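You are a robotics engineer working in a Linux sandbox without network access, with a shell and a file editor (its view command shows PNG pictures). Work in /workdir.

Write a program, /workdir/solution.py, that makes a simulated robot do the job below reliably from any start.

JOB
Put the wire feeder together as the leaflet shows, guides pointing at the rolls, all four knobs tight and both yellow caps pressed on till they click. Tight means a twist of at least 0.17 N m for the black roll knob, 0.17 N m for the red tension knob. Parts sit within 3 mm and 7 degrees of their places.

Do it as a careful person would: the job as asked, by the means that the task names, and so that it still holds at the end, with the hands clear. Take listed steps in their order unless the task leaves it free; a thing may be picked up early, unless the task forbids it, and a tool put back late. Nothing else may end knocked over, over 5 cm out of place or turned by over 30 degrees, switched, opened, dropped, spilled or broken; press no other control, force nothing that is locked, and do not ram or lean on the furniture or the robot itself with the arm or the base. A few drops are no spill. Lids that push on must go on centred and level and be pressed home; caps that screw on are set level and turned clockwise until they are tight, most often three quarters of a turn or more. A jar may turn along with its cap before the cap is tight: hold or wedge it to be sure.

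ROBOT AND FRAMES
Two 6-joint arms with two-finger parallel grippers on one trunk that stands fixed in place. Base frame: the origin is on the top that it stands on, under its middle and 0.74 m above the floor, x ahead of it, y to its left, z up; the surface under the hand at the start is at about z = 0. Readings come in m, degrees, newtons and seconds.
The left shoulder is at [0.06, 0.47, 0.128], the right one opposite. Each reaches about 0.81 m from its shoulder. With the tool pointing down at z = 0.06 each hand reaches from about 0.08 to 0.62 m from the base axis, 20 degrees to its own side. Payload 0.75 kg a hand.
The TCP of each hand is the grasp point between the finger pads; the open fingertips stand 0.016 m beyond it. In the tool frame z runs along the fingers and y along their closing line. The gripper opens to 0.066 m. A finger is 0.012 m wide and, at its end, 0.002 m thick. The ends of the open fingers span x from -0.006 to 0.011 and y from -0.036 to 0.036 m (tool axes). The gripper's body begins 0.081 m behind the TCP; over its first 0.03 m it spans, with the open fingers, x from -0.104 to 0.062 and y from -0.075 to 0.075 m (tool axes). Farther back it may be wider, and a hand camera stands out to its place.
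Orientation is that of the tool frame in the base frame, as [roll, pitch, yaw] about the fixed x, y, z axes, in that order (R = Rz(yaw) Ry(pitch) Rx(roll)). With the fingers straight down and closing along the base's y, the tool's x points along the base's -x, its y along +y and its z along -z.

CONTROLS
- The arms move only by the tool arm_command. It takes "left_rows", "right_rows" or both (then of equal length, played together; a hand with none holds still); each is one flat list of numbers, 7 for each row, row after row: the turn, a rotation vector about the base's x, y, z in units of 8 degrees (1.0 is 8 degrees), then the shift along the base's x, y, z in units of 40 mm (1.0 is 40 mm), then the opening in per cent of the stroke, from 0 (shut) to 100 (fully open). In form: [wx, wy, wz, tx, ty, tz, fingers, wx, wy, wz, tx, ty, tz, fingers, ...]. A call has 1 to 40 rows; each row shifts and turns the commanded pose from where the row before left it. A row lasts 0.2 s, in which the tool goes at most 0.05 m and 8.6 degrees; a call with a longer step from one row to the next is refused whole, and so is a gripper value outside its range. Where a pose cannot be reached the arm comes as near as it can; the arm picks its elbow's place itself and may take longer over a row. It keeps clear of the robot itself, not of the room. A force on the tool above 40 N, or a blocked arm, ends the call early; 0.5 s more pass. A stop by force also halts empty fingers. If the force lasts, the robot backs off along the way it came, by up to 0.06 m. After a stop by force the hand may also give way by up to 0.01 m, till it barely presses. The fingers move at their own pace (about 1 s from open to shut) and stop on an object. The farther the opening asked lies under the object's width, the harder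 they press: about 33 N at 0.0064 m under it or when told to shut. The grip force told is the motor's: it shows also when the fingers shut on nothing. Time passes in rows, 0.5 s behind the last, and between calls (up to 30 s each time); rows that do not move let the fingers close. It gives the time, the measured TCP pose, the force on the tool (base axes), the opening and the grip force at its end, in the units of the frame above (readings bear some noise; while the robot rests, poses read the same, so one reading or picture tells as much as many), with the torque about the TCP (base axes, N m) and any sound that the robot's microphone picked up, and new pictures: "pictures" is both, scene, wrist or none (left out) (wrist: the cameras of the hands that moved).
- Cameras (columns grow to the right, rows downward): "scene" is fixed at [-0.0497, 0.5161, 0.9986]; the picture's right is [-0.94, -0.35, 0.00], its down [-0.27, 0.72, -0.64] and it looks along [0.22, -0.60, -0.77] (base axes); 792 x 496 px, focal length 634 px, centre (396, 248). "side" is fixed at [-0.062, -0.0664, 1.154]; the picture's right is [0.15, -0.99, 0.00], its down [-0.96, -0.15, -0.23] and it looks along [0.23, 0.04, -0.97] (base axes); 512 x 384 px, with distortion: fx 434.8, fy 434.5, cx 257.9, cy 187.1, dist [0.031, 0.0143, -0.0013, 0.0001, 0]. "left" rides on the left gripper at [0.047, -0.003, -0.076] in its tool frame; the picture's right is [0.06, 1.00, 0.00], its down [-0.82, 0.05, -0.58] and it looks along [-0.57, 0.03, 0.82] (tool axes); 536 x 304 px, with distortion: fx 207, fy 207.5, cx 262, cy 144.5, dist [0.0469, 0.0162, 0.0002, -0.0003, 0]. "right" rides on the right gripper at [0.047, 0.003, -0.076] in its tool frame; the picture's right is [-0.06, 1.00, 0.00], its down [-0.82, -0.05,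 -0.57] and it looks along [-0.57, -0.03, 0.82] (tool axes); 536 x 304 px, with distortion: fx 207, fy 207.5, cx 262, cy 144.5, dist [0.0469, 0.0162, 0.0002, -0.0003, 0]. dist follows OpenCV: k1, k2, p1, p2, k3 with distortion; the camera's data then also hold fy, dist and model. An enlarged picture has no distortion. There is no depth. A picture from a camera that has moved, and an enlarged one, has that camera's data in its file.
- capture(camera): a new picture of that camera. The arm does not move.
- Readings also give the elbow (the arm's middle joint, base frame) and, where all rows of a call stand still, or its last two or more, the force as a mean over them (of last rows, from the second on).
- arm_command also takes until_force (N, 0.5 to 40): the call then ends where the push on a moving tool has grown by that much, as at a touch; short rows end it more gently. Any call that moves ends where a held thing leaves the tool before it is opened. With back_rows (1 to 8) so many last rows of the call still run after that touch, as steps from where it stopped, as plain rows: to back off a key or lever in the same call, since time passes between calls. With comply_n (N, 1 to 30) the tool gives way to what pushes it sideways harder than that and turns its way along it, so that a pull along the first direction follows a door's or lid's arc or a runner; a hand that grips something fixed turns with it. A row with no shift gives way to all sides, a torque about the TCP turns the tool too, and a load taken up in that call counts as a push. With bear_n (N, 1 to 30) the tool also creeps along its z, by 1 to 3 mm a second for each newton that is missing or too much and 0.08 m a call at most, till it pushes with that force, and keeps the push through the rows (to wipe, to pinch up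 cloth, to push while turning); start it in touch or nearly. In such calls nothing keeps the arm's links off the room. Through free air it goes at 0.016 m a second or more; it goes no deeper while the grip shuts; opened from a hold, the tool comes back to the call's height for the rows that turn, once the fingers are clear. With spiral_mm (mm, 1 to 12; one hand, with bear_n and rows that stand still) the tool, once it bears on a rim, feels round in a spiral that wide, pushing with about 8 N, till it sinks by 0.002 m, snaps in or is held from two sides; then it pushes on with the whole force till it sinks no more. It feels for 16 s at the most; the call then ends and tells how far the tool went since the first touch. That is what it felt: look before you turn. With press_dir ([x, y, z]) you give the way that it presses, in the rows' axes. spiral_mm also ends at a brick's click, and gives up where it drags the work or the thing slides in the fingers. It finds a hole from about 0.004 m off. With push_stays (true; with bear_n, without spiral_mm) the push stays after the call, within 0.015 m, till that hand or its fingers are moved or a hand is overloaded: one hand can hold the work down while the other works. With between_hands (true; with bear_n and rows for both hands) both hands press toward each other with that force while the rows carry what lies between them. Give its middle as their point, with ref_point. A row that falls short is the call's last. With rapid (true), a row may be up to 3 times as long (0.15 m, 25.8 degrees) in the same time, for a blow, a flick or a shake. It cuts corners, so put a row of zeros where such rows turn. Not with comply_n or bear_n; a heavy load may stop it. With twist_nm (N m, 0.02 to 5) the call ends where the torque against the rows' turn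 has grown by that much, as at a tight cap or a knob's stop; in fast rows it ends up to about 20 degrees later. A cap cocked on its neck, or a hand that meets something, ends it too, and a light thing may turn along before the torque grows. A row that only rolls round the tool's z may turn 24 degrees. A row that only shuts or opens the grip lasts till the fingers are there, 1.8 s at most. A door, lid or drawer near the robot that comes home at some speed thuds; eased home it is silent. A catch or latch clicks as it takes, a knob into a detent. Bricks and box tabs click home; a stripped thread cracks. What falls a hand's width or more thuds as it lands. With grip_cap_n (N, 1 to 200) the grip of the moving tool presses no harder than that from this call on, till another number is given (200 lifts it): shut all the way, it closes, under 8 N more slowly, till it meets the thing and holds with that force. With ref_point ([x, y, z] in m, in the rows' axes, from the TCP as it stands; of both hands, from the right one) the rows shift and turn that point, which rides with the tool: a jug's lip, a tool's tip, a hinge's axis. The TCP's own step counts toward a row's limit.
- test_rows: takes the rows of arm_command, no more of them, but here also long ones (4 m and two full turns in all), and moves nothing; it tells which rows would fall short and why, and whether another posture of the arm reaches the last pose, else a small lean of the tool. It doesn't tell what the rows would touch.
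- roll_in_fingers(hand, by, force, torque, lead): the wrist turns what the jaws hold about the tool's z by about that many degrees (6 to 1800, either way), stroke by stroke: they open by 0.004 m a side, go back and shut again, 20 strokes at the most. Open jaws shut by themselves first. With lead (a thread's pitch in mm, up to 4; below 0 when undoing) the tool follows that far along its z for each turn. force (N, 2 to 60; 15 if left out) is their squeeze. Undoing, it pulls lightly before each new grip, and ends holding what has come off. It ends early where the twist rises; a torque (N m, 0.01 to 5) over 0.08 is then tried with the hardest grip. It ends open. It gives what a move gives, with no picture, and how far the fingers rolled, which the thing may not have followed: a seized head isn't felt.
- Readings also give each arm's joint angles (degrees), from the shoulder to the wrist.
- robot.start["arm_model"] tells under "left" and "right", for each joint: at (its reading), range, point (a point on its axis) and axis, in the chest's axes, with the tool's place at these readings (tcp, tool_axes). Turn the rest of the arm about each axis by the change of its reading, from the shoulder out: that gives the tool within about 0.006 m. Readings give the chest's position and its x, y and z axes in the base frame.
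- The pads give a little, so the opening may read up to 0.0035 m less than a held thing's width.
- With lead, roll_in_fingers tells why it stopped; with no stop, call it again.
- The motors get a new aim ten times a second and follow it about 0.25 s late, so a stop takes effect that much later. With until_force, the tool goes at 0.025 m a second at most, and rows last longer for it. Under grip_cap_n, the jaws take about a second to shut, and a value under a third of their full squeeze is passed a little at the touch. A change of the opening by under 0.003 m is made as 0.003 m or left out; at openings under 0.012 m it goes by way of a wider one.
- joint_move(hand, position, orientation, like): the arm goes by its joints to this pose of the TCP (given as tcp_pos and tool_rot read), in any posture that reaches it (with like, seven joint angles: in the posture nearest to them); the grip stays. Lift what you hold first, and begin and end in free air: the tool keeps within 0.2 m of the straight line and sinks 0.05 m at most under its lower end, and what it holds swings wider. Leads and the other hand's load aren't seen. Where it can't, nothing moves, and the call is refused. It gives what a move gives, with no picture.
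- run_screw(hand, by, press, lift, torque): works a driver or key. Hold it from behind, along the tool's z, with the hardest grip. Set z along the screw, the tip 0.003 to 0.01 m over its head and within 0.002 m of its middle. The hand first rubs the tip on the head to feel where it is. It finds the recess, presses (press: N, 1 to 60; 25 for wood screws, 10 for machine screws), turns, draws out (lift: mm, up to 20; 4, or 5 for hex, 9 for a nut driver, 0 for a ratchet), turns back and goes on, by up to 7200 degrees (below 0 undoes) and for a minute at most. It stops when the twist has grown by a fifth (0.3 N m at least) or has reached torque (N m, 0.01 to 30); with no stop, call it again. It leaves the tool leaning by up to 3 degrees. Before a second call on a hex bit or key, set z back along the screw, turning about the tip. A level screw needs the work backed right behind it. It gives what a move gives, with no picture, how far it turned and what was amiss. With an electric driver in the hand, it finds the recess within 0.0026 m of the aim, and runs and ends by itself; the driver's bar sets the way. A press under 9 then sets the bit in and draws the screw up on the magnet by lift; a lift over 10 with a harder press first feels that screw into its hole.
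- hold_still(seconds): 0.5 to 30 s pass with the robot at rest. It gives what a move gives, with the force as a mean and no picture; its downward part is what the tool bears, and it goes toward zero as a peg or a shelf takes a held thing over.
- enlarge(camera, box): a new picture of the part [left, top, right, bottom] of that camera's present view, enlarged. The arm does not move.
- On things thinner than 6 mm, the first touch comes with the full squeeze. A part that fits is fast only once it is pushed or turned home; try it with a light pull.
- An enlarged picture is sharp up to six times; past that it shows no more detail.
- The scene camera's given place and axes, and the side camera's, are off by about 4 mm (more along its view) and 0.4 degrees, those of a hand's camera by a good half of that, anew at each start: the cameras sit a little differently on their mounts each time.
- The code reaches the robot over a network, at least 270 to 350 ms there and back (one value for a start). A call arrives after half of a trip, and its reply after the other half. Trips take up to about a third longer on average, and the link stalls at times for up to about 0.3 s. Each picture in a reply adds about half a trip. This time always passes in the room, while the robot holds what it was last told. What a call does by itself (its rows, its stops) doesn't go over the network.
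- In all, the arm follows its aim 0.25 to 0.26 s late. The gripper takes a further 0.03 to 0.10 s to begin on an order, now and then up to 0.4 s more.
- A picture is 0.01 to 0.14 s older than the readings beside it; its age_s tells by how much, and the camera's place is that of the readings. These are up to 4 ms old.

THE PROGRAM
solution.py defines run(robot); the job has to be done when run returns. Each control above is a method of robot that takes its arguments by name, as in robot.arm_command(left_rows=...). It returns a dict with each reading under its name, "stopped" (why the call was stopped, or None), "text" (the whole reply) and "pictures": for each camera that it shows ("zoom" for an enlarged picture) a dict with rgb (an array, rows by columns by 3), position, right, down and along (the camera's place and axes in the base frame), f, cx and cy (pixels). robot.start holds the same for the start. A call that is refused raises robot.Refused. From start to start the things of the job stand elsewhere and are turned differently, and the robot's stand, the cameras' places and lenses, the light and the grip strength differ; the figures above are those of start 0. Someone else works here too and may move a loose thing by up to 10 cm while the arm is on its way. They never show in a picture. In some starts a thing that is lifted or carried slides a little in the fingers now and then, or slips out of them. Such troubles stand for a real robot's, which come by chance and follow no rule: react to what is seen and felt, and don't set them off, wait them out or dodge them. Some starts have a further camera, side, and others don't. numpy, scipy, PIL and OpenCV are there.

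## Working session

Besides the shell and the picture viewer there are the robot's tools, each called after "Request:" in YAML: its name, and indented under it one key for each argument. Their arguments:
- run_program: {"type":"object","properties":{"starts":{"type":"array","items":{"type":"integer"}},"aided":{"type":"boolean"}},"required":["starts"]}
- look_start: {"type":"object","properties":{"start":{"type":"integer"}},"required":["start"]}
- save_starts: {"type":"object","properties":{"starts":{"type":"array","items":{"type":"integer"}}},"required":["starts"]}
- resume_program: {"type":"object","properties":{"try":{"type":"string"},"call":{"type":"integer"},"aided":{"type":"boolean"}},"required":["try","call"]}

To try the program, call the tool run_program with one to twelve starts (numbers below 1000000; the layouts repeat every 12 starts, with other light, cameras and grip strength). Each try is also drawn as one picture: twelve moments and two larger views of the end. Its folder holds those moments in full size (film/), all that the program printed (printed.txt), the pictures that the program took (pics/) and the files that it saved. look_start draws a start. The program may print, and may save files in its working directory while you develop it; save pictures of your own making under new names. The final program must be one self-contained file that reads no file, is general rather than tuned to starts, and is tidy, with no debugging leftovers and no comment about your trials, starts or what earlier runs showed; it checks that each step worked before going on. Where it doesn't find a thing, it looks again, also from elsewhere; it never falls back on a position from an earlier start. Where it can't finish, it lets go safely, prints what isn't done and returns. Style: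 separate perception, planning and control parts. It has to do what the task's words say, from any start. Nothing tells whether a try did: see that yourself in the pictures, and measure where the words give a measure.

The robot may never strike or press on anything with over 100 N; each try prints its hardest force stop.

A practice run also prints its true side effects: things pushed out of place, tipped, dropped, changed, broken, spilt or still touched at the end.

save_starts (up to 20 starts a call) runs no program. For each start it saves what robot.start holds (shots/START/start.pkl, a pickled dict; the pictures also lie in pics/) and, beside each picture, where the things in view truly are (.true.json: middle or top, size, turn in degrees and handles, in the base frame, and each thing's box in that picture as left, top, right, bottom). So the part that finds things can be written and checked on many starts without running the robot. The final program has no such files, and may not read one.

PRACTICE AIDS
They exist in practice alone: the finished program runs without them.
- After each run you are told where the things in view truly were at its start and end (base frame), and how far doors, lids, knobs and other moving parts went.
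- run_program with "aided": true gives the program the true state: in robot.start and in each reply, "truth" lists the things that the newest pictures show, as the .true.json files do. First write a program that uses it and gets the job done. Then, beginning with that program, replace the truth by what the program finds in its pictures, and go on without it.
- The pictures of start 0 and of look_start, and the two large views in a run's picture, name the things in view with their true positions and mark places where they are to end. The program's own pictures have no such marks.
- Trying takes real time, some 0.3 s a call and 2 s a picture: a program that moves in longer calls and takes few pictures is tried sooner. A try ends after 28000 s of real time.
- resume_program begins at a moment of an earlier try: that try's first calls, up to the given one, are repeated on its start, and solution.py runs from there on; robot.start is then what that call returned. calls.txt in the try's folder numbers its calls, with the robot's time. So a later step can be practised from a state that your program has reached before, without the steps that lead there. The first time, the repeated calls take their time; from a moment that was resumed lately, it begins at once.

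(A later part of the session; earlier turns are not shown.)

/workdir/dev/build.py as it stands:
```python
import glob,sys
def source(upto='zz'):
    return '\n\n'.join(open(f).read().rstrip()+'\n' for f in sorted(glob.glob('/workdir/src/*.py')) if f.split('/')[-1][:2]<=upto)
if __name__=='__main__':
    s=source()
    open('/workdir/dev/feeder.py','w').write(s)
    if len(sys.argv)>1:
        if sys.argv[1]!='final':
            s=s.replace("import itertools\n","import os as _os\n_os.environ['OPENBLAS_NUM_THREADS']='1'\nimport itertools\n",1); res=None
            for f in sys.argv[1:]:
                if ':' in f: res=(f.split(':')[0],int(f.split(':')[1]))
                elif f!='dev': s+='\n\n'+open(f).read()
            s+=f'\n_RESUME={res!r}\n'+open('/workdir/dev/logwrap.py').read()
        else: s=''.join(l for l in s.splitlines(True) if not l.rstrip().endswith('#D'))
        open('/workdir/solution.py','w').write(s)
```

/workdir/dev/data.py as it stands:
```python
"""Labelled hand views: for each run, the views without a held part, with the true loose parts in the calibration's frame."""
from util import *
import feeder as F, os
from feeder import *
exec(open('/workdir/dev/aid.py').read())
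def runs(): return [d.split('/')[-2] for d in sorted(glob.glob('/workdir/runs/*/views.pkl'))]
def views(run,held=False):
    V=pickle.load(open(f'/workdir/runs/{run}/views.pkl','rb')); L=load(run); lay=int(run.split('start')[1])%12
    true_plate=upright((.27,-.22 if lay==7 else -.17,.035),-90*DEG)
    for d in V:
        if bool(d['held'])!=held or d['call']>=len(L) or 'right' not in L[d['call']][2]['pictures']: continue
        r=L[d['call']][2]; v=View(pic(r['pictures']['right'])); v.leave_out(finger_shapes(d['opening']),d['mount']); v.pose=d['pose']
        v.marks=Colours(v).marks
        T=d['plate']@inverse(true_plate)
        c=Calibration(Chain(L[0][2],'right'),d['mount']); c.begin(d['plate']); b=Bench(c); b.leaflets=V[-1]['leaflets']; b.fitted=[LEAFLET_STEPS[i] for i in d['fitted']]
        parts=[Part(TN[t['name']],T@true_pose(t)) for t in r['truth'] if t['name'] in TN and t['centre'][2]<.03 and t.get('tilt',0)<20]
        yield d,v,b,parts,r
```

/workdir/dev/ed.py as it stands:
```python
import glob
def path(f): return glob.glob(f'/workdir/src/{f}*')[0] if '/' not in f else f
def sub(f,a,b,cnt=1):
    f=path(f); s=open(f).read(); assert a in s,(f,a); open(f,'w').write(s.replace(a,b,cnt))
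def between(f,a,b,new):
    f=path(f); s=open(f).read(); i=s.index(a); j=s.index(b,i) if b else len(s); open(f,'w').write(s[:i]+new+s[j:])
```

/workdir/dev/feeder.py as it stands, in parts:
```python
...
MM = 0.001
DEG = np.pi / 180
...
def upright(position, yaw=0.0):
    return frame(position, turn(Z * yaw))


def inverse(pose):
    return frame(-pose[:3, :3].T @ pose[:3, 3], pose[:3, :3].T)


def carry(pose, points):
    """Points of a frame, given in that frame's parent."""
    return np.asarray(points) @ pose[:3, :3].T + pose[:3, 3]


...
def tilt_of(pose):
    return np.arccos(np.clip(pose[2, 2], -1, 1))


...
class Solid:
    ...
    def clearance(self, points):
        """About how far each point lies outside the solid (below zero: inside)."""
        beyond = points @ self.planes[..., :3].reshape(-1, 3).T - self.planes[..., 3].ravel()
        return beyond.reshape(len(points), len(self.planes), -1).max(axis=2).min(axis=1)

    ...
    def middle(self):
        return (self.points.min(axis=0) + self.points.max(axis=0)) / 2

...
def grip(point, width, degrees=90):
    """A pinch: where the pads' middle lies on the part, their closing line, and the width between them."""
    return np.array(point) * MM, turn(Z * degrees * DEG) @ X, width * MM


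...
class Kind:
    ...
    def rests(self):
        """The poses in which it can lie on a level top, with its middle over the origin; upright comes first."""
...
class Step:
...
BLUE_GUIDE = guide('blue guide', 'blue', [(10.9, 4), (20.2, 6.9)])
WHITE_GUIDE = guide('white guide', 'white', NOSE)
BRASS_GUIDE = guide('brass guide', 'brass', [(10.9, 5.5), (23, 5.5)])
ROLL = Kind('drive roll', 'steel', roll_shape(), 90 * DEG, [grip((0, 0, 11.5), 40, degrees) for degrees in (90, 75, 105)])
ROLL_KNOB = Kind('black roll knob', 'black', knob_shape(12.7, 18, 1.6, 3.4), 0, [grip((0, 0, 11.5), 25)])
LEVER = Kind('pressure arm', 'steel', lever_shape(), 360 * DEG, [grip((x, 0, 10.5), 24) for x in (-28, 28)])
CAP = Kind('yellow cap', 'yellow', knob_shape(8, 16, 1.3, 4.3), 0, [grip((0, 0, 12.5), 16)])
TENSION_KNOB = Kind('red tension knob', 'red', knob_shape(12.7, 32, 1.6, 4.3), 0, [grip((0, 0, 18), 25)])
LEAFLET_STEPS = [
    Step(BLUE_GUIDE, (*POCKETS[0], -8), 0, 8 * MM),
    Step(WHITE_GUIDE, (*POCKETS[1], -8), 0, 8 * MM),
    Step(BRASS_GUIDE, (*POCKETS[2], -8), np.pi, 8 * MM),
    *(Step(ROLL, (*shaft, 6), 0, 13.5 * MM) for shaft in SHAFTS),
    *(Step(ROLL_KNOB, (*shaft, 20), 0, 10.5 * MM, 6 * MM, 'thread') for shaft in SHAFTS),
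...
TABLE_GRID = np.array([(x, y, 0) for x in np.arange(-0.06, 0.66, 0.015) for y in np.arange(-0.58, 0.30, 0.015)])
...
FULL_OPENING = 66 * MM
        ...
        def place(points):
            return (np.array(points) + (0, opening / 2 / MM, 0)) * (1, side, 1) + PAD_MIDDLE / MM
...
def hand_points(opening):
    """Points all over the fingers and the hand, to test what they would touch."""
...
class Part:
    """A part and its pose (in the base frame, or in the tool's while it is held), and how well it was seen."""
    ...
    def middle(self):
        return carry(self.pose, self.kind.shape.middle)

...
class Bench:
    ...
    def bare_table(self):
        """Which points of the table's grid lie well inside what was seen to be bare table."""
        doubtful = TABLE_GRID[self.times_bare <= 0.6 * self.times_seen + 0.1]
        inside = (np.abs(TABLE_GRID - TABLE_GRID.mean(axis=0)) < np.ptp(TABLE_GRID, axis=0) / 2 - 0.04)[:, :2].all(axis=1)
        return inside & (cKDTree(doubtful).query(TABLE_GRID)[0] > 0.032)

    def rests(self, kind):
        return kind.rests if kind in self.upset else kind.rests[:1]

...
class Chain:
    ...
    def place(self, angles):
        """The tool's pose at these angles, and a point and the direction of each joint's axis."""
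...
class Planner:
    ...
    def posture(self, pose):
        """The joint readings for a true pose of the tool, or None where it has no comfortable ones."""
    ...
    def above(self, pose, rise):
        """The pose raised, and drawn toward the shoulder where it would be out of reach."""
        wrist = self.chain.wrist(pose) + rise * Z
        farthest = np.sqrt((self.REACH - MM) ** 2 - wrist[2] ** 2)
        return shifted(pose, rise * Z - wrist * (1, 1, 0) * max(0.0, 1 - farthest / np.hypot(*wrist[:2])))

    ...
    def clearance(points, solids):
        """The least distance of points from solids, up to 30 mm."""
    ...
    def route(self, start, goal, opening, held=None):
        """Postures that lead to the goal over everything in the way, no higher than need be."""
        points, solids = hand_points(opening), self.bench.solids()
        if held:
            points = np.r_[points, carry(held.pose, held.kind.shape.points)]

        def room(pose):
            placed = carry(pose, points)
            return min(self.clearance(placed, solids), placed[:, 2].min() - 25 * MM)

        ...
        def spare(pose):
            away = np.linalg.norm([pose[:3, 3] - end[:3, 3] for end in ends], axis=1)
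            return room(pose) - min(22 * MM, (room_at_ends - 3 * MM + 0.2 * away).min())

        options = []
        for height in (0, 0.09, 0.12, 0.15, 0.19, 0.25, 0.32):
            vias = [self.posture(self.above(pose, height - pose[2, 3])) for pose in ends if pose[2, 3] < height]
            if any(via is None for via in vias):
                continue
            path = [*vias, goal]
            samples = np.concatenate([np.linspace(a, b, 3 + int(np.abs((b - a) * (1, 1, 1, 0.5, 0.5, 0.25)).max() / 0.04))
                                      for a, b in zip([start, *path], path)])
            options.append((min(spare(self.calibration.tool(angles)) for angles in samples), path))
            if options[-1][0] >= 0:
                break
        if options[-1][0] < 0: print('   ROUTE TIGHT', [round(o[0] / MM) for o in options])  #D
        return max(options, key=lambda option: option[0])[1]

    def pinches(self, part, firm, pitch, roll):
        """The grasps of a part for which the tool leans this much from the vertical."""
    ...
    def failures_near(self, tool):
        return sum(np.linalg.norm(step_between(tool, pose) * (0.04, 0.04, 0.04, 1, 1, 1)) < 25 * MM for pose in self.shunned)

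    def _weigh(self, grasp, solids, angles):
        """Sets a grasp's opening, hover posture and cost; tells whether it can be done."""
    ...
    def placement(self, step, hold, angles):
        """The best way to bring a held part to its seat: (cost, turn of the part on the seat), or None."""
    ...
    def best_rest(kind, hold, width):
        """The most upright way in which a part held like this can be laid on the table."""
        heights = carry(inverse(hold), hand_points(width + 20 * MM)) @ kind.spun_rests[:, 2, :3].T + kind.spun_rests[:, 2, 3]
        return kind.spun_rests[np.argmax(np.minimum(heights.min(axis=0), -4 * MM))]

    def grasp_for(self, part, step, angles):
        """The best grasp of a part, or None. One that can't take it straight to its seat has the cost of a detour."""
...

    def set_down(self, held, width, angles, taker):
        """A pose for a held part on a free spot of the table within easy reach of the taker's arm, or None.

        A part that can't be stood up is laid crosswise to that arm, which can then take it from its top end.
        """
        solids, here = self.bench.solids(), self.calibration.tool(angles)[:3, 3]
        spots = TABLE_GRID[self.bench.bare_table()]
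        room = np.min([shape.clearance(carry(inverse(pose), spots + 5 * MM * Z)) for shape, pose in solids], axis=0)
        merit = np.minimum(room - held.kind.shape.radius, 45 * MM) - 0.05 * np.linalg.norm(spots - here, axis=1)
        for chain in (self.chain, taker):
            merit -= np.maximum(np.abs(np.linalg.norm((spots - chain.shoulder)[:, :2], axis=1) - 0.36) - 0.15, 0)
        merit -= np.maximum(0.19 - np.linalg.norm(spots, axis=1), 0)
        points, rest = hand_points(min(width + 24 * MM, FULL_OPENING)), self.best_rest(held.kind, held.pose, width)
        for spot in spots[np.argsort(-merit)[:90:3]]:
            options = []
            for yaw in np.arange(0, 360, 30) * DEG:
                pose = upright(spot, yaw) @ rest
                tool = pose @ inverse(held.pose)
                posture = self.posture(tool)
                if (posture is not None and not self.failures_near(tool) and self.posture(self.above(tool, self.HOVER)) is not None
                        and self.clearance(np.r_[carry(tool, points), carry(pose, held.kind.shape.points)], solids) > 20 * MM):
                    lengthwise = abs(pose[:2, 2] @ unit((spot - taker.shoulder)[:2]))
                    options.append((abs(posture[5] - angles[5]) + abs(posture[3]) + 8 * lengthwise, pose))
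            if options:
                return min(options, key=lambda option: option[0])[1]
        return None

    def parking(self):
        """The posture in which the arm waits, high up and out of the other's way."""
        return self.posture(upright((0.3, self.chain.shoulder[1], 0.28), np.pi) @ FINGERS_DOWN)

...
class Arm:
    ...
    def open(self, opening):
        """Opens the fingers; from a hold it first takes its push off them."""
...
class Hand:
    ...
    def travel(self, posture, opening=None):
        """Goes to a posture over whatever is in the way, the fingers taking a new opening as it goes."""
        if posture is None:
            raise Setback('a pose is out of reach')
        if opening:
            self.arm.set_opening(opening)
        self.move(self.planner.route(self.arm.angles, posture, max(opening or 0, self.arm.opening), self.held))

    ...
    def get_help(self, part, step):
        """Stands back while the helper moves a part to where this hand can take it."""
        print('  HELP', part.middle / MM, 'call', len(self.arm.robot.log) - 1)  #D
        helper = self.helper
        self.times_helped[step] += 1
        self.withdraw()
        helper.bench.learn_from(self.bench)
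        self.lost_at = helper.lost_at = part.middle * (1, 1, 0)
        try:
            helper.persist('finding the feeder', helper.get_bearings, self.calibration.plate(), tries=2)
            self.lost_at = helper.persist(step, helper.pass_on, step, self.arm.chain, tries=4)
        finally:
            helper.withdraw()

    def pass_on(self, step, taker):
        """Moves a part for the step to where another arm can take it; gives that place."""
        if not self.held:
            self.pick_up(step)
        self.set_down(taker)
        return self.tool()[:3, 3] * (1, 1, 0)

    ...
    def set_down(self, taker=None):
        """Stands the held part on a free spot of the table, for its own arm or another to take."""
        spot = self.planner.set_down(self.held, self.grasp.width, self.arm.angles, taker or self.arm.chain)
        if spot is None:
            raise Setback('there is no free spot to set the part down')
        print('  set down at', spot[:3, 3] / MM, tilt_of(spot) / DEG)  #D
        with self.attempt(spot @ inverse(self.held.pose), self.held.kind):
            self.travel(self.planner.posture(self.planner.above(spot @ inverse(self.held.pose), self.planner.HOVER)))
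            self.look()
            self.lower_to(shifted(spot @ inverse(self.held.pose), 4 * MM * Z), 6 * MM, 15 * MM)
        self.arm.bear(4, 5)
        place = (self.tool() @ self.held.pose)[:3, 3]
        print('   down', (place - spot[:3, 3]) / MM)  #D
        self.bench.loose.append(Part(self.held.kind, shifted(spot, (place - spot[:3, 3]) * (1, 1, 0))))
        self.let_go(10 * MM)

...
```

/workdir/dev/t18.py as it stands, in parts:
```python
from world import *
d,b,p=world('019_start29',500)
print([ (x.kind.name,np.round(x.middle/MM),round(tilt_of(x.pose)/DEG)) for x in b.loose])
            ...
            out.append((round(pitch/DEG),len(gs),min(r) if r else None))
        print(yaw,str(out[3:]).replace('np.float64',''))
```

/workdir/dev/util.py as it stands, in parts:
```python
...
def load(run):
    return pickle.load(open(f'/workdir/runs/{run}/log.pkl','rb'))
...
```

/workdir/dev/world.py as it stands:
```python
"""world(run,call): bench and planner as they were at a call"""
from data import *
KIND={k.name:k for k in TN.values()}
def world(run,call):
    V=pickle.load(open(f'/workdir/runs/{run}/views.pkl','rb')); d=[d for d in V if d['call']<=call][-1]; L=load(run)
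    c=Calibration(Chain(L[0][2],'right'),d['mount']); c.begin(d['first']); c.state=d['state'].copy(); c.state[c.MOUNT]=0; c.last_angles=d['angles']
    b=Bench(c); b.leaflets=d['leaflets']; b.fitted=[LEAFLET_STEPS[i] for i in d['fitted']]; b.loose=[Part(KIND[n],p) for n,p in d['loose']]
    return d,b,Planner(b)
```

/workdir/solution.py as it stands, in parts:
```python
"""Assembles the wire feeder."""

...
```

```bash
cd /workdir/dev && python3 - <<'E'
from ed import *
sub('55','''        """Postures that lead to the goal over everything in the way, no higher than need be."""''','''        """Postures that lead to the goal over everything in the way, no higher than need be, and the room they have to spare."""''')
sub('55','''            options.append((min(spare(self.calibration.tool(angles)) for angles in samples), path))
            if options[-1][0] >= 0:
                break
        if options[-1][0] < 0: print('   ROUTE TIGHT', [round(o[0] / MM) for o in options])  #D
        return max(options, key=lambda option: option[0])[1]''','''            options.append((path, min(spare(self.calibration.tool(angles)) for angles in samples)))
            if options[-1][1] >= 0:
                break
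        if options[-1][1] < 0: print('   ROUTE TIGHT', [round(o[1] / MM) for o in options])  #D
        return max(options, key=lambda option: option[1])''')
sub('65','max(opening or 0, self.arm.opening), self.held))','max(opening or 0, self.arm.opening), self.held)[0])')
between('55','    def set_down(self','    def parking','''    def can_right(self, part):
        """Whether a part that isn't upright can be taken with ease, and so that it can be put down more upright."""
        solids = self.bench.solids()
        return any(tilt_of(self.best_rest(part.kind, grasp.hold, grasp.width)) < tilt_of(part.pose) - 30 * DEG
                   and self._weigh(grasp, solids, np.zeros(6)) and grasp.cost < 1.5
                   for firm in (True, False) for pitch in self.PITCHES for grasp in self.pinches(part, firm, pitch, 0.0))

    def free_spots(self, kind, near, taker):
        """Spots of the table with room for a part and within easy reach of this arm and the taker's, the best first."""
        spots = TABLE_GRID[self.bench.bare_table()]
        room = np.min([shape.clearance(carry(inverse(pose), spots + 5 * MM * Z)) for shape, pose in self.bench.solids()], axis=0)
        merit = np.minimum(room - kind.shape.radius, 45 * MM) - 0.05 * np.linalg.norm(spots - near, axis=1)
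        for chain in (self.chain, taker.chain):
            merit -= np.maximum(np.abs(np.linalg.norm((spots - chain.shoulder)[:, :2], axis=1) - 0.36) - 0.15, 0)
        merit -= np.maximum(0.19 - np.linalg.norm(spots, axis=1), 0)
        return spots[np.argsort(-merit)[:180:3]]

    def set_down(self, held, width, angles, taker):
        """A pose for a held part on a free spot of the table, upright or such that the taker can right it; or None."""
        solids, points = self.bench.solids(), hand_points(min(width + 24 * MM, FULL_OPENING))
        rest = self.best_rest(held.kind, held.pose, width)
        for spot in self.free_spots(held.kind, self.calibration.tool(angles)[:3, 3], taker):
            options = []
            for yaw in np.arange(0, 360, 30) * DEG:
                pose = upright(spot, yaw) @ rest
                tool = pose @ inverse(held.pose)
                hover = self.posture(self.above(tool, self.HOVER))
                if (hover is not None and not self.failures_near(tool) and self.posture(tool) is not None
                        and self.clearance(np.r_[carry(tool, points), carry(pose, held.kind.shape.points)], solids) > 20 * MM):
                    options.append((abs(hover[5] - angles[5]) + abs(hover[3]), pose, hover))
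            for _, pose, hover in sorted(options, key=lambda option: option[0]):
                if ((tilt_of(pose) < 15 * DEG or taker.can_right(Part(held.kind, pose)))
                        and self.route(angles, hover, width, held)[1] > -5 * MM):
                    return pose
        return None

''')
sub('65','helper.pass_on, step, self.arm.chain, tries=4','helper.pass_on, step, self.planner, tries=4')
sub('65','taker or self.arm.chain)','taker or self.planner)')
sub('65','''"""Moves a part for the step to where another arm can take it; gives that place."""''','''"""Moves a part for the step to where another arm, given by its planner, can take it; gives that place."""''')
E
python3 build.py
cat > t19.py <<'E'
"""planner-only: can a part in any rest anywhere be brought to an upright firm grasp"""
from world import *
import sys,time,io,contextlib
rng=np.random.default_rng(int(sys.argv[1]))
runs=sorted(glob.glob('/workdir/runs/018_*'))
for n in range(int(sys.argv[2])):
    run=rng.choice(runs).split('/')[-1]
    i=int(rng.integers(13)); step=LEAFLET_STEPS[i]
    V=pickle.load(open(f'/workdir/runs/{run}/views.pkl','rb'))
    call=[v['call'] for v in V if len(v['fitted'])==i and v['held']][-1]
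    d,b,p=world(run,call)
    b.times_seen[:]=1; b.times_bare[:]=(TABLE_GRID[:,0]<0.6)
    kind=step.kind
    if len(kind.rests)<2: continue
    rest=kind.rests[1+rng.integers(len(kind.rests)-1)]
    while True:
        pos=np.array([rng.uniform(.12,.45),rng.uniform(-.45,-.02),0])
        pose=upright(pos,rng.uniform(0,6.28))@rest
        if p.clearance(carry(pose,kind.shape.points),b.solids())>8*MM and np.linalg.norm(pos[:2]-p.chain.shoulder[:2])>.16: break
    part=Part(kind,pose); angles=d['angles']; log=[]; t0=time.time(); ok=False
    with contextlib.redirect_stdout(io.StringIO()):
      for k in range(6):
        g=p.grasp_for(part,step,angles)
        log.append((tuple(int(x) for x in part.middle[:2]/MM),round(tilt_of(part.pose)/DEG),g and round(g.cost,1)))
        if not g: break
        if g.firm and p.placement(step,g.hold,g.hover): ok=True; break
        pose=p.set_down(Part(kind,g.hold),g.width,g.hover,p)
        if pose is None: log.append('nospot'); break
        angles=p.posture(p.above(pose@inverse(g.hold),p.HOVER)); part=Part(kind,pose)
    print('OK ' if ok else 'BAD',run[4:],kind.name,str(log).replace('np.float64',''),round(time.time()-t0),flush=True)
E
export OPENBLAS_NUM_THREADS=1; (timeout 500 python3 t19.py 1 30 > ../tmp/t19a.txt 2>&1 &) ; timeout 500 python3 t19.py 2 30 > ../tmp/t19b.txt 2>&1; sleep 20; cat ../tmp/t19a.txt ../tmp/t19b.txt | cut -c1-200
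```

```text
OK  start41 black roll knob [((167, -42), 180, (14.7)), ((375, -444), 90, (5.2)), ((375, -474), 0, (1.1))] 9
OK  start78 red tension knob [((129, -125), 90, (5.4)), ((120, -159), 0, (0.1))] 1
BAD start66 drive roll [((253, -362), 90, None)] 0
BAD start66 blue guide [((437, -138), 90, None)] 0
BAD start78 drive roll [((440, -228), 90, None)] 0
OK  start35 black roll knob [((315, -338), 180, (14.4)), ((420, -444), 90, (5.4)), ((420, -444), 0, (0.2))] 3
OK  start42 black roll knob [((402, -79), 180, (19.4)), ((195, 20), 180, (14.5)), ((465, -459), 90, (5.4)), ((465, -459), 0, (0.1))] 11
BAD start42 drive roll [((191, -175), 90, None)] 0
OK  start78 red tension knob [((314, -439), 180, (14.3)), ((315, -429), 90, (5.3)), ((315, -429), 0, (0.1))] 3
OK  start35 black roll knob [((392, -69), 180, (19.7)), ((450, -429), 180, (14.2)), ((450, -429), 90, (5.2)), ((450, -429), 0, (0.1))] 6
BAD start37 drive roll [((392, -379), 90, None)] 0
OK  start66 yellow cap [((154, -177), 90, (9.6)), ((135, -174), 90, (6.0)), ((135, -189), 0, (0.2))] 2
BAD start27 yellow cap [((387, -303), 180, None)] 0
OK  start54 red tension knob [((448, -345), 90, (7.7)), ((450, -354), 0, (0.1))] 1
OK  start37 blue guide [((241, -402), 180, (15.1)), ((435, -489), 90, (5.0)), ((435, -489), 0, (0.5))] 1
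OK  start37 black roll knob [((223, -315), 90, (16.0)), ((104, -204), 0, (0.1))] 2
OK  start68 drive roll [((388, -410), 90, (8.6)), ((465, -474), 0, (0.7))] 1
BAD start37 yellow cap [((328, -34), 180, None)] 0
OK  start38 black roll knob [((348, -304), 90, (22.2)), ((375, -519), 90, (5.6)), ((375, -519), 0, (0.2))] 3
OK  start36 blue guide [((152, -256), 57, (3.3)), ((0, -249), 0, (0.7))] 1
BAD start54 pressure arm [((429, -127), 91, None)] 0
OK  start42 red tension knob [((124, -322), 180, (14.4)), ((120, -264), 90, (6.0)), ((120, -264), 0, (0.1))] 3
BAD start54 yellow cap [((138, -27), 180, None)] 0
BAD start35 drive roll [((189, -260), 90, None)] 0
BAD start37 pressure arm [((420, -36), 90, None)] 0
BAD start37 pressure arm [((418, -77), 90, None)] 0
OK  start37 blue guide [((183, -214), 90, (6.4)), ((135, -204), 0, (0.7))] 1
OK  start78 black roll knob [((121, -60), 90, (7.2)), ((-15, -189), 0, (0.2))] 2
OK  start41 brass guide [((148, -247), 90, (5.9)), ((135, -189), 0, (0.7))] 1
OK  start37 black roll knob [((436, -144), 180, (15.8)), ((435, -444), 90, (5.6)), ((435, -444), 0, (0.1))] 4
OK  start38 red tension knob [((421, -133), 180, (16.8)), ((435, -384), 90, (5.0)), ((435, -369), 0, (0.1))] 7
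OK  start37 yellow cap [((437, -443), 90, (5.5)), ((435, -429), 0, (0.2))] 1
BAD start56 yellow cap [((145, -129), 180, None)] 0
BAD start68 yellow cap [((182, -246), 180, None)] 0
BAD start78 yellow cap [((213, -31), 180, None)] 0
OK  start54 blue guide [((361, -335), 90, (13.3)), ((420, -504), 90, (4.8)), ((420, -504), 0, (1.0))] 1
OK  start27 red tension knob [((445, -344), 90, (6.2)), ((435, -414), 0, (0.1))] 1
BAD start78 pressure arm [((134, -182), 91, None)] 0
BAD start35 drive roll [((430, -184), 90, None)] 0
OK  start42 red tension knob [((139, -325), 90, (5.4)), ((120, -264), 0, (0.2))] 1
OK  start37 brass guide [((399, -428), 180, (14.4)), ((435, -489), 90, (5.0)), ((435, -489), 0, (0.5))] 1
OK  start56 black roll knob [((434, -116), 90, (12.5)), ((435, -429), 90, (5.8)), ((450, -474), 0, (0.2))] 2
OK  start38 yellow cap [((389, -302), 90, (5.3)), ((404, -339), 0, (0.2))] 1
OK  start78 black roll knob [((337, -353), 90, (13.3)), ((389, -504), 0, (0.2))] 1
BAD start66 drive roll [((227, -410), 90, None)] 0
OK  start68 red tension knob [((407, -272), 90, (13.8)), ((420, -444), 0, (0.1))] 2
```

```bash
cd /workdir/dev && python3 - <<'E'
from ed import *
sub('20','''90 * DEG, [grip((0, 0, 11.5), 40, degrees) for degrees in (90, 75, 105)])''','''90 * DEG, [grip((0, 0, 11.5), 40, degrees) for degrees in (90, 75, 105)],
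            tuple(grip((0, 0, 11.5), 40, degrees) for degrees in (30, 45, 60)))''')
sub('20','''0, [grip((0, 0, 12.5), 16)])''','''0, [grip((0, 0, 12.5), 16)], (grip((0, 0, 5), 16),))''')
E
python3 build.py
cat > t20.py <<'E'
from world import *
import io,contextlib
d,b,p=world('019_start29',500)
b.times_seen[:]=1; b.times_bare[:]=(TABLE_GRID[:,0]<0.6)
for kind in (CAP,ROLL,LEVER,BLUE_GUIDE,WHITE_GUIDE,BRASS_GUIDE):
  step=[s for s in LEAFLET_STEPS if s.kind is kind][-1]
  b.fitted=LEAFLET_STEPS[:LEAFLET_STEPS.index(step)]
  for rest in kind.rests[1:]:
    part=Part(kind,upright((.36,-.42,0),1.0)@rest); angles=d['angles']; log=[]; ok=False
    with contextlib.redirect_stdout(io.StringIO()):
      for k in range(6):
        g=p.grasp_for(part,step,angles)
        log.append((tuple(int(x) for x in part.middle/MM),round(tilt_of(part.pose)/DEG),g and round(g.cost,1)))
        if not g: break
        if g.firm and p.placement(step,g.hold,g.hover): ok=True; break
        pose=p.set_down(Part(kind,g.hold),g.width,g.hover,p)
        if pose is None: log.append('nospot'); break
        angles=p.posture(p.above(pose@inverse(g.hold),p.HOVER)); part=Part(kind,pose)
    print('OK ' if ok else 'BAD',kind.name,np.round(-rest[2,:3],2),str(log).replace('np.float64',''),flush=True)
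E
python3 t20.py | cut -c1-220
```

```text
OK  yellow cap [-1.  0. -0.] [((360, -420, 7), 90, (4.8)), ((360, -429, 8), 0, (0.2))]
OK  yellow cap [-0.  0.  1.] [((360, -420, 8), 180, (14.2)), ((360, -429, 7), 90, (6.0)), ((360, -414, 8), 0, (0.2))]
OK  drive roll [-0. -1. -0.] [((360, -420, 19), 90, (9.6)), ((360, -399, 19), 90, (5.4)), ((375, -534, 6), 0, (0.4))]
OK  drive roll [-0.5 -0.9 -0. ] [((360, -420, 19), 90, (5.2)), ((375, -444, 6), 0, (0.2))]
OK  drive roll [-0.9 -0.5 -0. ] [((360, -420, 19), 90, (4.8)), ((375, -444, 6), 0, (0.4))]
BAD drive roll [-0.  0.  1.] [((360, -420, 6), 180, None)]
BAD pressure arm [-0.  1. -0.] [((360, -420, 28), 90, None)]
BAD pressure arm [-0. -1. -0.] [((360, -420, 28), 90, None)]
BAD pressure arm [ 0.8 -0.7  0. ] [((360, -420, 24), 91, None)]
BAD pressure arm [-0.8 -0.7  0. ] [((360, -420, 24), 91, None)]
BAD pressure arm [-0.   0.1  1. ] [((360, -420, 10), 173, (10.4)), 'nospot']
OK  blue guide [ 0.8  0.  -0.7] [((360, -420, 15), 48, (3.2)), ((360, -384, 14), 0, (0.7))]
OK  blue guide [-0.8  0.  -0.5] [((360, -420, 20), 57, (3.2)), ((360, -384, 14), 0, (0.6))]
OK  blue guide [-0. -1. -0.] [((360, -420, 6), 90, (12.6)), ((360, -384, 6), 90, (4.9)), ((360, -384, 14), 0, (0.7))]
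OK  blue guide [-0.  1. -0.] [((360, -420, 6), 90, (5.7)), ((360, -384, 14), 0, (1.0))]
OK  blue guide [-0.  0.  1.] [((360, -420, 14), 180, (15.0)), ((375, -519, 6), 90, (5.4)), ((375, -534, 14), 0, (1.0))]
OK  white guide [-0.8  0.  -0.7] [((360, -420, 18), 48, (3.2)), ((360, -384, 14), 0, (0.3))]
OK  white guide [-0. -1. -0.] [((360, -420, 6), 90, (12.6)), ((360, -369, 6), 90, (4.9)), ((360, -369, 14), 0, (0.8))]
OK  white guide [-0.  0.  1.] [((360, -420, 14), 180, (15.0)), ((375, -519, 6), 90, (5.4)), ((375, -534, 14), 0, (0.5))]
OK  brass guide [ 0.8  0.  -0.7] [((360, -420, 16), 48, (3.2)), ((360, -384, 14), 0, (0.4))]
OK  brass guide [-0.8  0.  -0.6] [((360, -420, 19), 52, (3.2)), ((360, -384, 14), 0, (0.3))]
OK  brass guide [-0. -1. -0.] [((360, -420, 6), 90, (12.6)), ((360, -384, 6), 90, (4.9)), ((360, -384, 14), 0, (0.9))]
OK  brass guide [-0.  1. -0.] [((360, -419, 6), 90, (5.7)), ((360, -384, 14), 0, (0.8))]
OK  brass guide [-0.  0.  1.] [((360, -420, 14), 180, (15.0)), ((375, -519, 6), 90, (5.4)), ((375, -534, 14), 0, (0.5))]
```

```bash
cd /workdir && cat src/38_spot.py
```

```text
# =============================================================================
# Perception: spotting parts by colour and outline
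# =============================================================================

def hidden_by(solids, eye, points, margin):
    """Which points lie, seen from the eye, in or behind any of the solids, given as (shape, pose)."""
    hidden = np.zeros(len(points), bool)
    for shape, pose in solids:
        back = inverse(pose)
        hidden[~hidden] = shape.hides(carry(back, eye), carry(back, points[~hidden]), margin)
    return hidden


class Patch:
    """The piece of a view around a place, seen square on: where it has a colour, and where known things cover it."""

    CELL = 1.5 * MM

    def __init__(self, view, mark, middle, radius, level, solids):
        eye, ahead = view.pose[:3, 3], carry(inverse(view.pose), middle)
        self.pose = view.pose @ frame(rotation=turn_onto(Z, unit(ahead)))
        self.distance, self.level, self.half = np.linalg.norm(ahead), level, int(radius / self.CELL) + 6
        across = np.arange(-self.half, self.half + 1) * self.CELL
        size = (len(across), len(across))
        rays = np.dstack([*np.meshgrid(across, across), np.full(size, self.distance)]).reshape(-1, 3) @ self.pose[:3, :3].T
        pixels = view.pixels_of_base(eye + rays)
        self.near = [(shape, pose) for shape, pose in solids
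                     if np.hypot(*carry(inverse(self.pose) @ pose, shape.middle)[:2]) < shape.radius + 2 * radius]

        def open_down_to(height, margin):
            points = eye + rays * (height - eye[2]) / np.minimum(rays[:, 2:], -1e-3)
            return (view.shows(pixels) & ~hidden_by(self.near, eye, points, margin)).reshape(size)

        self.mark = cv2.remap(mark, np.float32(pixels.reshape(*size, 2)), None, cv2.INTER_LINEAR)
        self.shown, self.plain = open_down_to(middle[2], MM), open_down_to(level + 3.5 * MM, 3 * MM)

    def outline(self, kind, pose, whole=False):
        """The cells that a part covers with its colour; the sides of steel parts mirror the table instead."""
        cells = np.zeros_like(self.mark)
        for corners in kind.shape.corners:
            corners = carry(pose, corners)
            if kind.colour == 'steel' and not whole:
                corners = corners[corners[:, 2] > max(corners[:, 2].mean(), self.level + 4 * MM)]
            seen = carry(inverse(self.pose), corners)
            places = seen[:, :2] / seen[:, 2:] * self.distance / self.CELL + self.half
            if len(places):
                cv2.fillConvexPoly(cells, cv2.convexHull(np.int32(16 * places)), 1.0, shift=4)
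        return cells

    def slide(self, kind, pose, reach):
        """Shifts a part at its level to where it covers most of the colour: gives how much, and the pose."""
        reach = int(reach / self.CELL)
        gains = cv2.matchTemplate((self.mark - 0.4) * self.shown, self.outline(kind, pose)[reach:-reach, reach:-reach], cv2.TM_CCORR)
        row, column = np.unravel_index(gains.argmax(), gains.shape)
        shift = self.pose[:3, :2] @ (column - reach, row - reach) * self.CELL
        return gains.max(), shifted(pose, shift - self.pose[:3, 2] * shift[2] / self.pose[2, 2])

    def judge(self, kind, pose):
        """How much of a part shows, and how much more of the colour there is inside its outline than around it."""
        away = cv2.distanceTransform(np.uint8(self.outline(kind, pose, whole=True) == 0), cv2.DIST_L2, 3)
        inside, around = (self.outline(kind, pose) > 0) & self.shown, (away > 1.2) & (away < 4.2) & self.plain
        return self.shown[away < 2.2].mean(), self.mark[inside].sum() / (inside.sum() + 1) - self.mark[around].sum() / (around.sum() + 1)


@dataclass(eq=False)
class Part:
    """A part and its pose (in the base frame, or in the tool's while it is held), and how well it was seen."""
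    kind: Kind
    pose: np.ndarray
    distance: float = np.inf
    share: float = 0.0
    contrast: float = 0.0
    support: float = 0.0

    @property
    def middle(self):
        return carry(self.pose, self.kind.shape.middle)

    @property
    def level(self):
        return carry(self.pose, self.kind.shape.points)[:, 2].min()

    @property
    def likeness(self):
        return self.contrast + self.support - 0.1 * (tilt_of(self.pose) > 0.3)

    @property
    def sharpness(self):
        return self.share ** 2 / self.distance


def turned_by_bore(view, part, last_pose):
    """A knob's or cap's pose, end over end if need be: only the dark bore tells one end from the other."""
    eye, angles = view.pose[:3, 3], np.arange(0, 360, 20)[:, None] * DEG
    poses = (part.pose, part.pose @ turned_about(frame(), part.kind.shape.middle, turn(X * np.pi)))
    bore_shows, bore_hidden = sorted(poses, key=lambda pose: carry(inverse(pose), eye)[2])
    if last_pose is not None and unit(carry(inverse(bore_shows), eye))[2] > -0.25:
        return max(poses, key=lambda pose: pose[:3, 2] @ last_pose[:3, 2])
    ring = np.cos(angles) * X + np.sin(angles) * Y
    inner, outer = (np.median(view.values(view.image.sum(axis=2), carry(bore_shows, radius * ring))) for radius in (2 * MM, 6 * MM))
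    return bore_shows if inner < 0.73 * outer else bore_hidden


def match_part(view, mark, kind, place, rests, solids, last_pose=None):
    """The part of a kind that best explains the view near a place on a level top.

    Poses are proposed by the colour and by where the part was last seen; its edges then settle them.
    """
    reach = max(12 * MM, 0.4 * kind.shape.radius)
    patch = Patch(view, mark, place + kind.shape.middle[2] * Z, kind.shape.radius + reach, place[2], solids)
    tries = [patch.slide(kind, upright(place, yaw) @ rest, reach) for rest in rests
             for yaw in np.arange(0, 2 * np.pi if tilt_of(rest) > 0.3 else kind.period or 0.1, 15.001 * DEG)]
    tries.sort(key=lambda entry: -entry[0])
    found = [Part(kind, tries[0][1], patch.distance, *patch.judge(kind, tries[0][1]))]
    proposals = [] if last_pose is None else [last_pose]
    if found[0].share > 0.35 and found[0].contrast > 0.38:
        proposals += [pose for gain, pose in tries[:6 * len(rests)] if gain >= 0.75 * tries[0][0]]
    to_camera = inverse(view.pose)
    screens = [(shape, to_camera @ pose, MM) for shape, pose in patch.near]
    doubt = in_axes(scatter((0.2, 0.2, 6), (2, 2, 0.5)), to_camera[:3, :3])
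    for pose in proposals:
        fit = locate(view, kind.shape, to_camera @ pose, doubt, screens)
        pose = nudged(pose, step_between(pose, view.pose @ fit.pose) * (0, 0, 1, 1, 1, 0))
        found.append(Part(kind, pose, patch.distance, *patch.judge(kind, pose), fit.support))
    global FOUND; FOUND = found  #D
    best = max(found, key=lambda part: part.likeness + 0.3 * part.share)
    if len(rests) > 1 and not kind.period:
        best.pose = turned_by_bore(view, best, last_pose)
    return best


def spot_parts(view, marks, wanted, solids, plate):
    """Possible parts in the patches of colour that no known solid explains; wanted maps kinds to their rests."""
    eye, found = view.pose[:3, 3], []
    pixels = np.dstack(np.meshgrid(*(np.arange(1.5, length, 4) for length in view.size)))
    tops = view.on_level(pixels, PLATE_HEIGHT + 3.5 * MM)
    on_plate = (np.abs(carry(inverse(plate), tops) - PLATE_TOP.mean(axis=0)) < np.ptp(PLATE_TOP, axis=0) / 2)[:, :2].all(axis=1)
    points = np.where(on_plate[:, None], tops, view.on_level(pixels, 3.5 * MM))
    plain = ~hidden_by(solids, eye, points, 3 * MM) & (np.linalg.norm(points - eye, axis=1) < 0.45)
    plain, on_plate = (cv2.resize(np.float32(flags.reshape(pixels.shape[:2])), tuple(view.size)) > 0.5 for flags in (plain, on_plate))
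    for kind, rests in wanted.items():
        blobs = np.uint8((cv2.GaussianBlur(marks[kind.colour], (0, 0), 1.2) > 0.4) & plain & view.free)
        _, _, sizes, middles = cv2.connectedComponentsWithStats(blobs)
        for count, pixel in zip(sizes[1:, cv2.CC_STAT_AREA], middles[1:]):
            level = PLATE_HEIGHT * on_plate[int(pixel[1]), int(pixel[0])]
            middle = view.on_level(pixel, level + kind.shape.middle[2])[0]
            ahead = carry(inverse(view.pose), middle)
            area = count * ahead[2] ** 3 / np.linalg.norm(ahead) / view.focal.prod()
            on_table = (np.abs(middle - TABLE_GRID.mean(axis=0)) < np.ptp(TABLE_GRID, axis=0) / 2)[:2].all()
            if on_table and 0.2 < area / kind.shape.radius ** 2 < 4.5:
                found.append(match_part(view, marks[kind.colour], kind, np.r_[middle[:2], level], rests, solids))
    return found
```

```bash
cd /workdir/dev && python3 - <<'E'
from ed import *
sub('00','''"""Assembles the wire feeder."""''','''"""Puts the wire feeder together in the leaflet's order: guides, drive rolls, roll knobs, pressure arms, caps, tension knobs.

Perception fits solid models of the feeder and its parts to the edges and colours in the hand camera's
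pictures. The feeder's plate also serves as a gauge, from which the errors of the arm and its camera are learnt.

Planning chooses grasps, routes and places to look from that the arm can reach and that touch nothing.

Control moves the right hand through the steps and checks each one: parts by their height and their look on
the seat, knobs by their twist, caps by their click. The left hand passes on what the right can't get at.
After a setback the hand draws up, looks again and takes the step up anew.

Lengths are in metres and angles in radians unless a section says otherwise; a pose is a 4 x 4 matrix.
"""''')
E
python3 build.py final && cd .. && python3 -c "import ast;ast.parse(open('solution.py').read())" && wc solution.py && grep -n "print\|open(\|global\|#D\|pickle\|import" solution.py
```

```text
  2145  12744 107983 solution.py
15:import itertools
16:from collections import Counter
17:from contextlib import contextmanager, suppress
18:from dataclasses import dataclass
19:from functools import cache, cached_property
21:import cv2
22:import numpy as np
23:from scipy.spatial import ConvexHull, cKDTree
24:from scipy.spatial.transform import Rotation
1595:    def open(self, opening):
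1755:            self.arm.open(self.arm.opening + 10 * MM * (self.arm.aperture == 0))
1763:            self.arm.open(FULL_OPENING)
1774:                print(f'{name}: {setback}')
1870:        self.arm.open(self.arm.opening + MM + 2 * gap)
1872:        self.arm.open(FULL_OPENING)
2026:        arm.open(width + 20 * MM)
2142:        print(f'Giving up: {setback}.')
2145:    print('Not done: ' + ', '.join(map(str, left)) if left else 'The feeder is assembled.')
```

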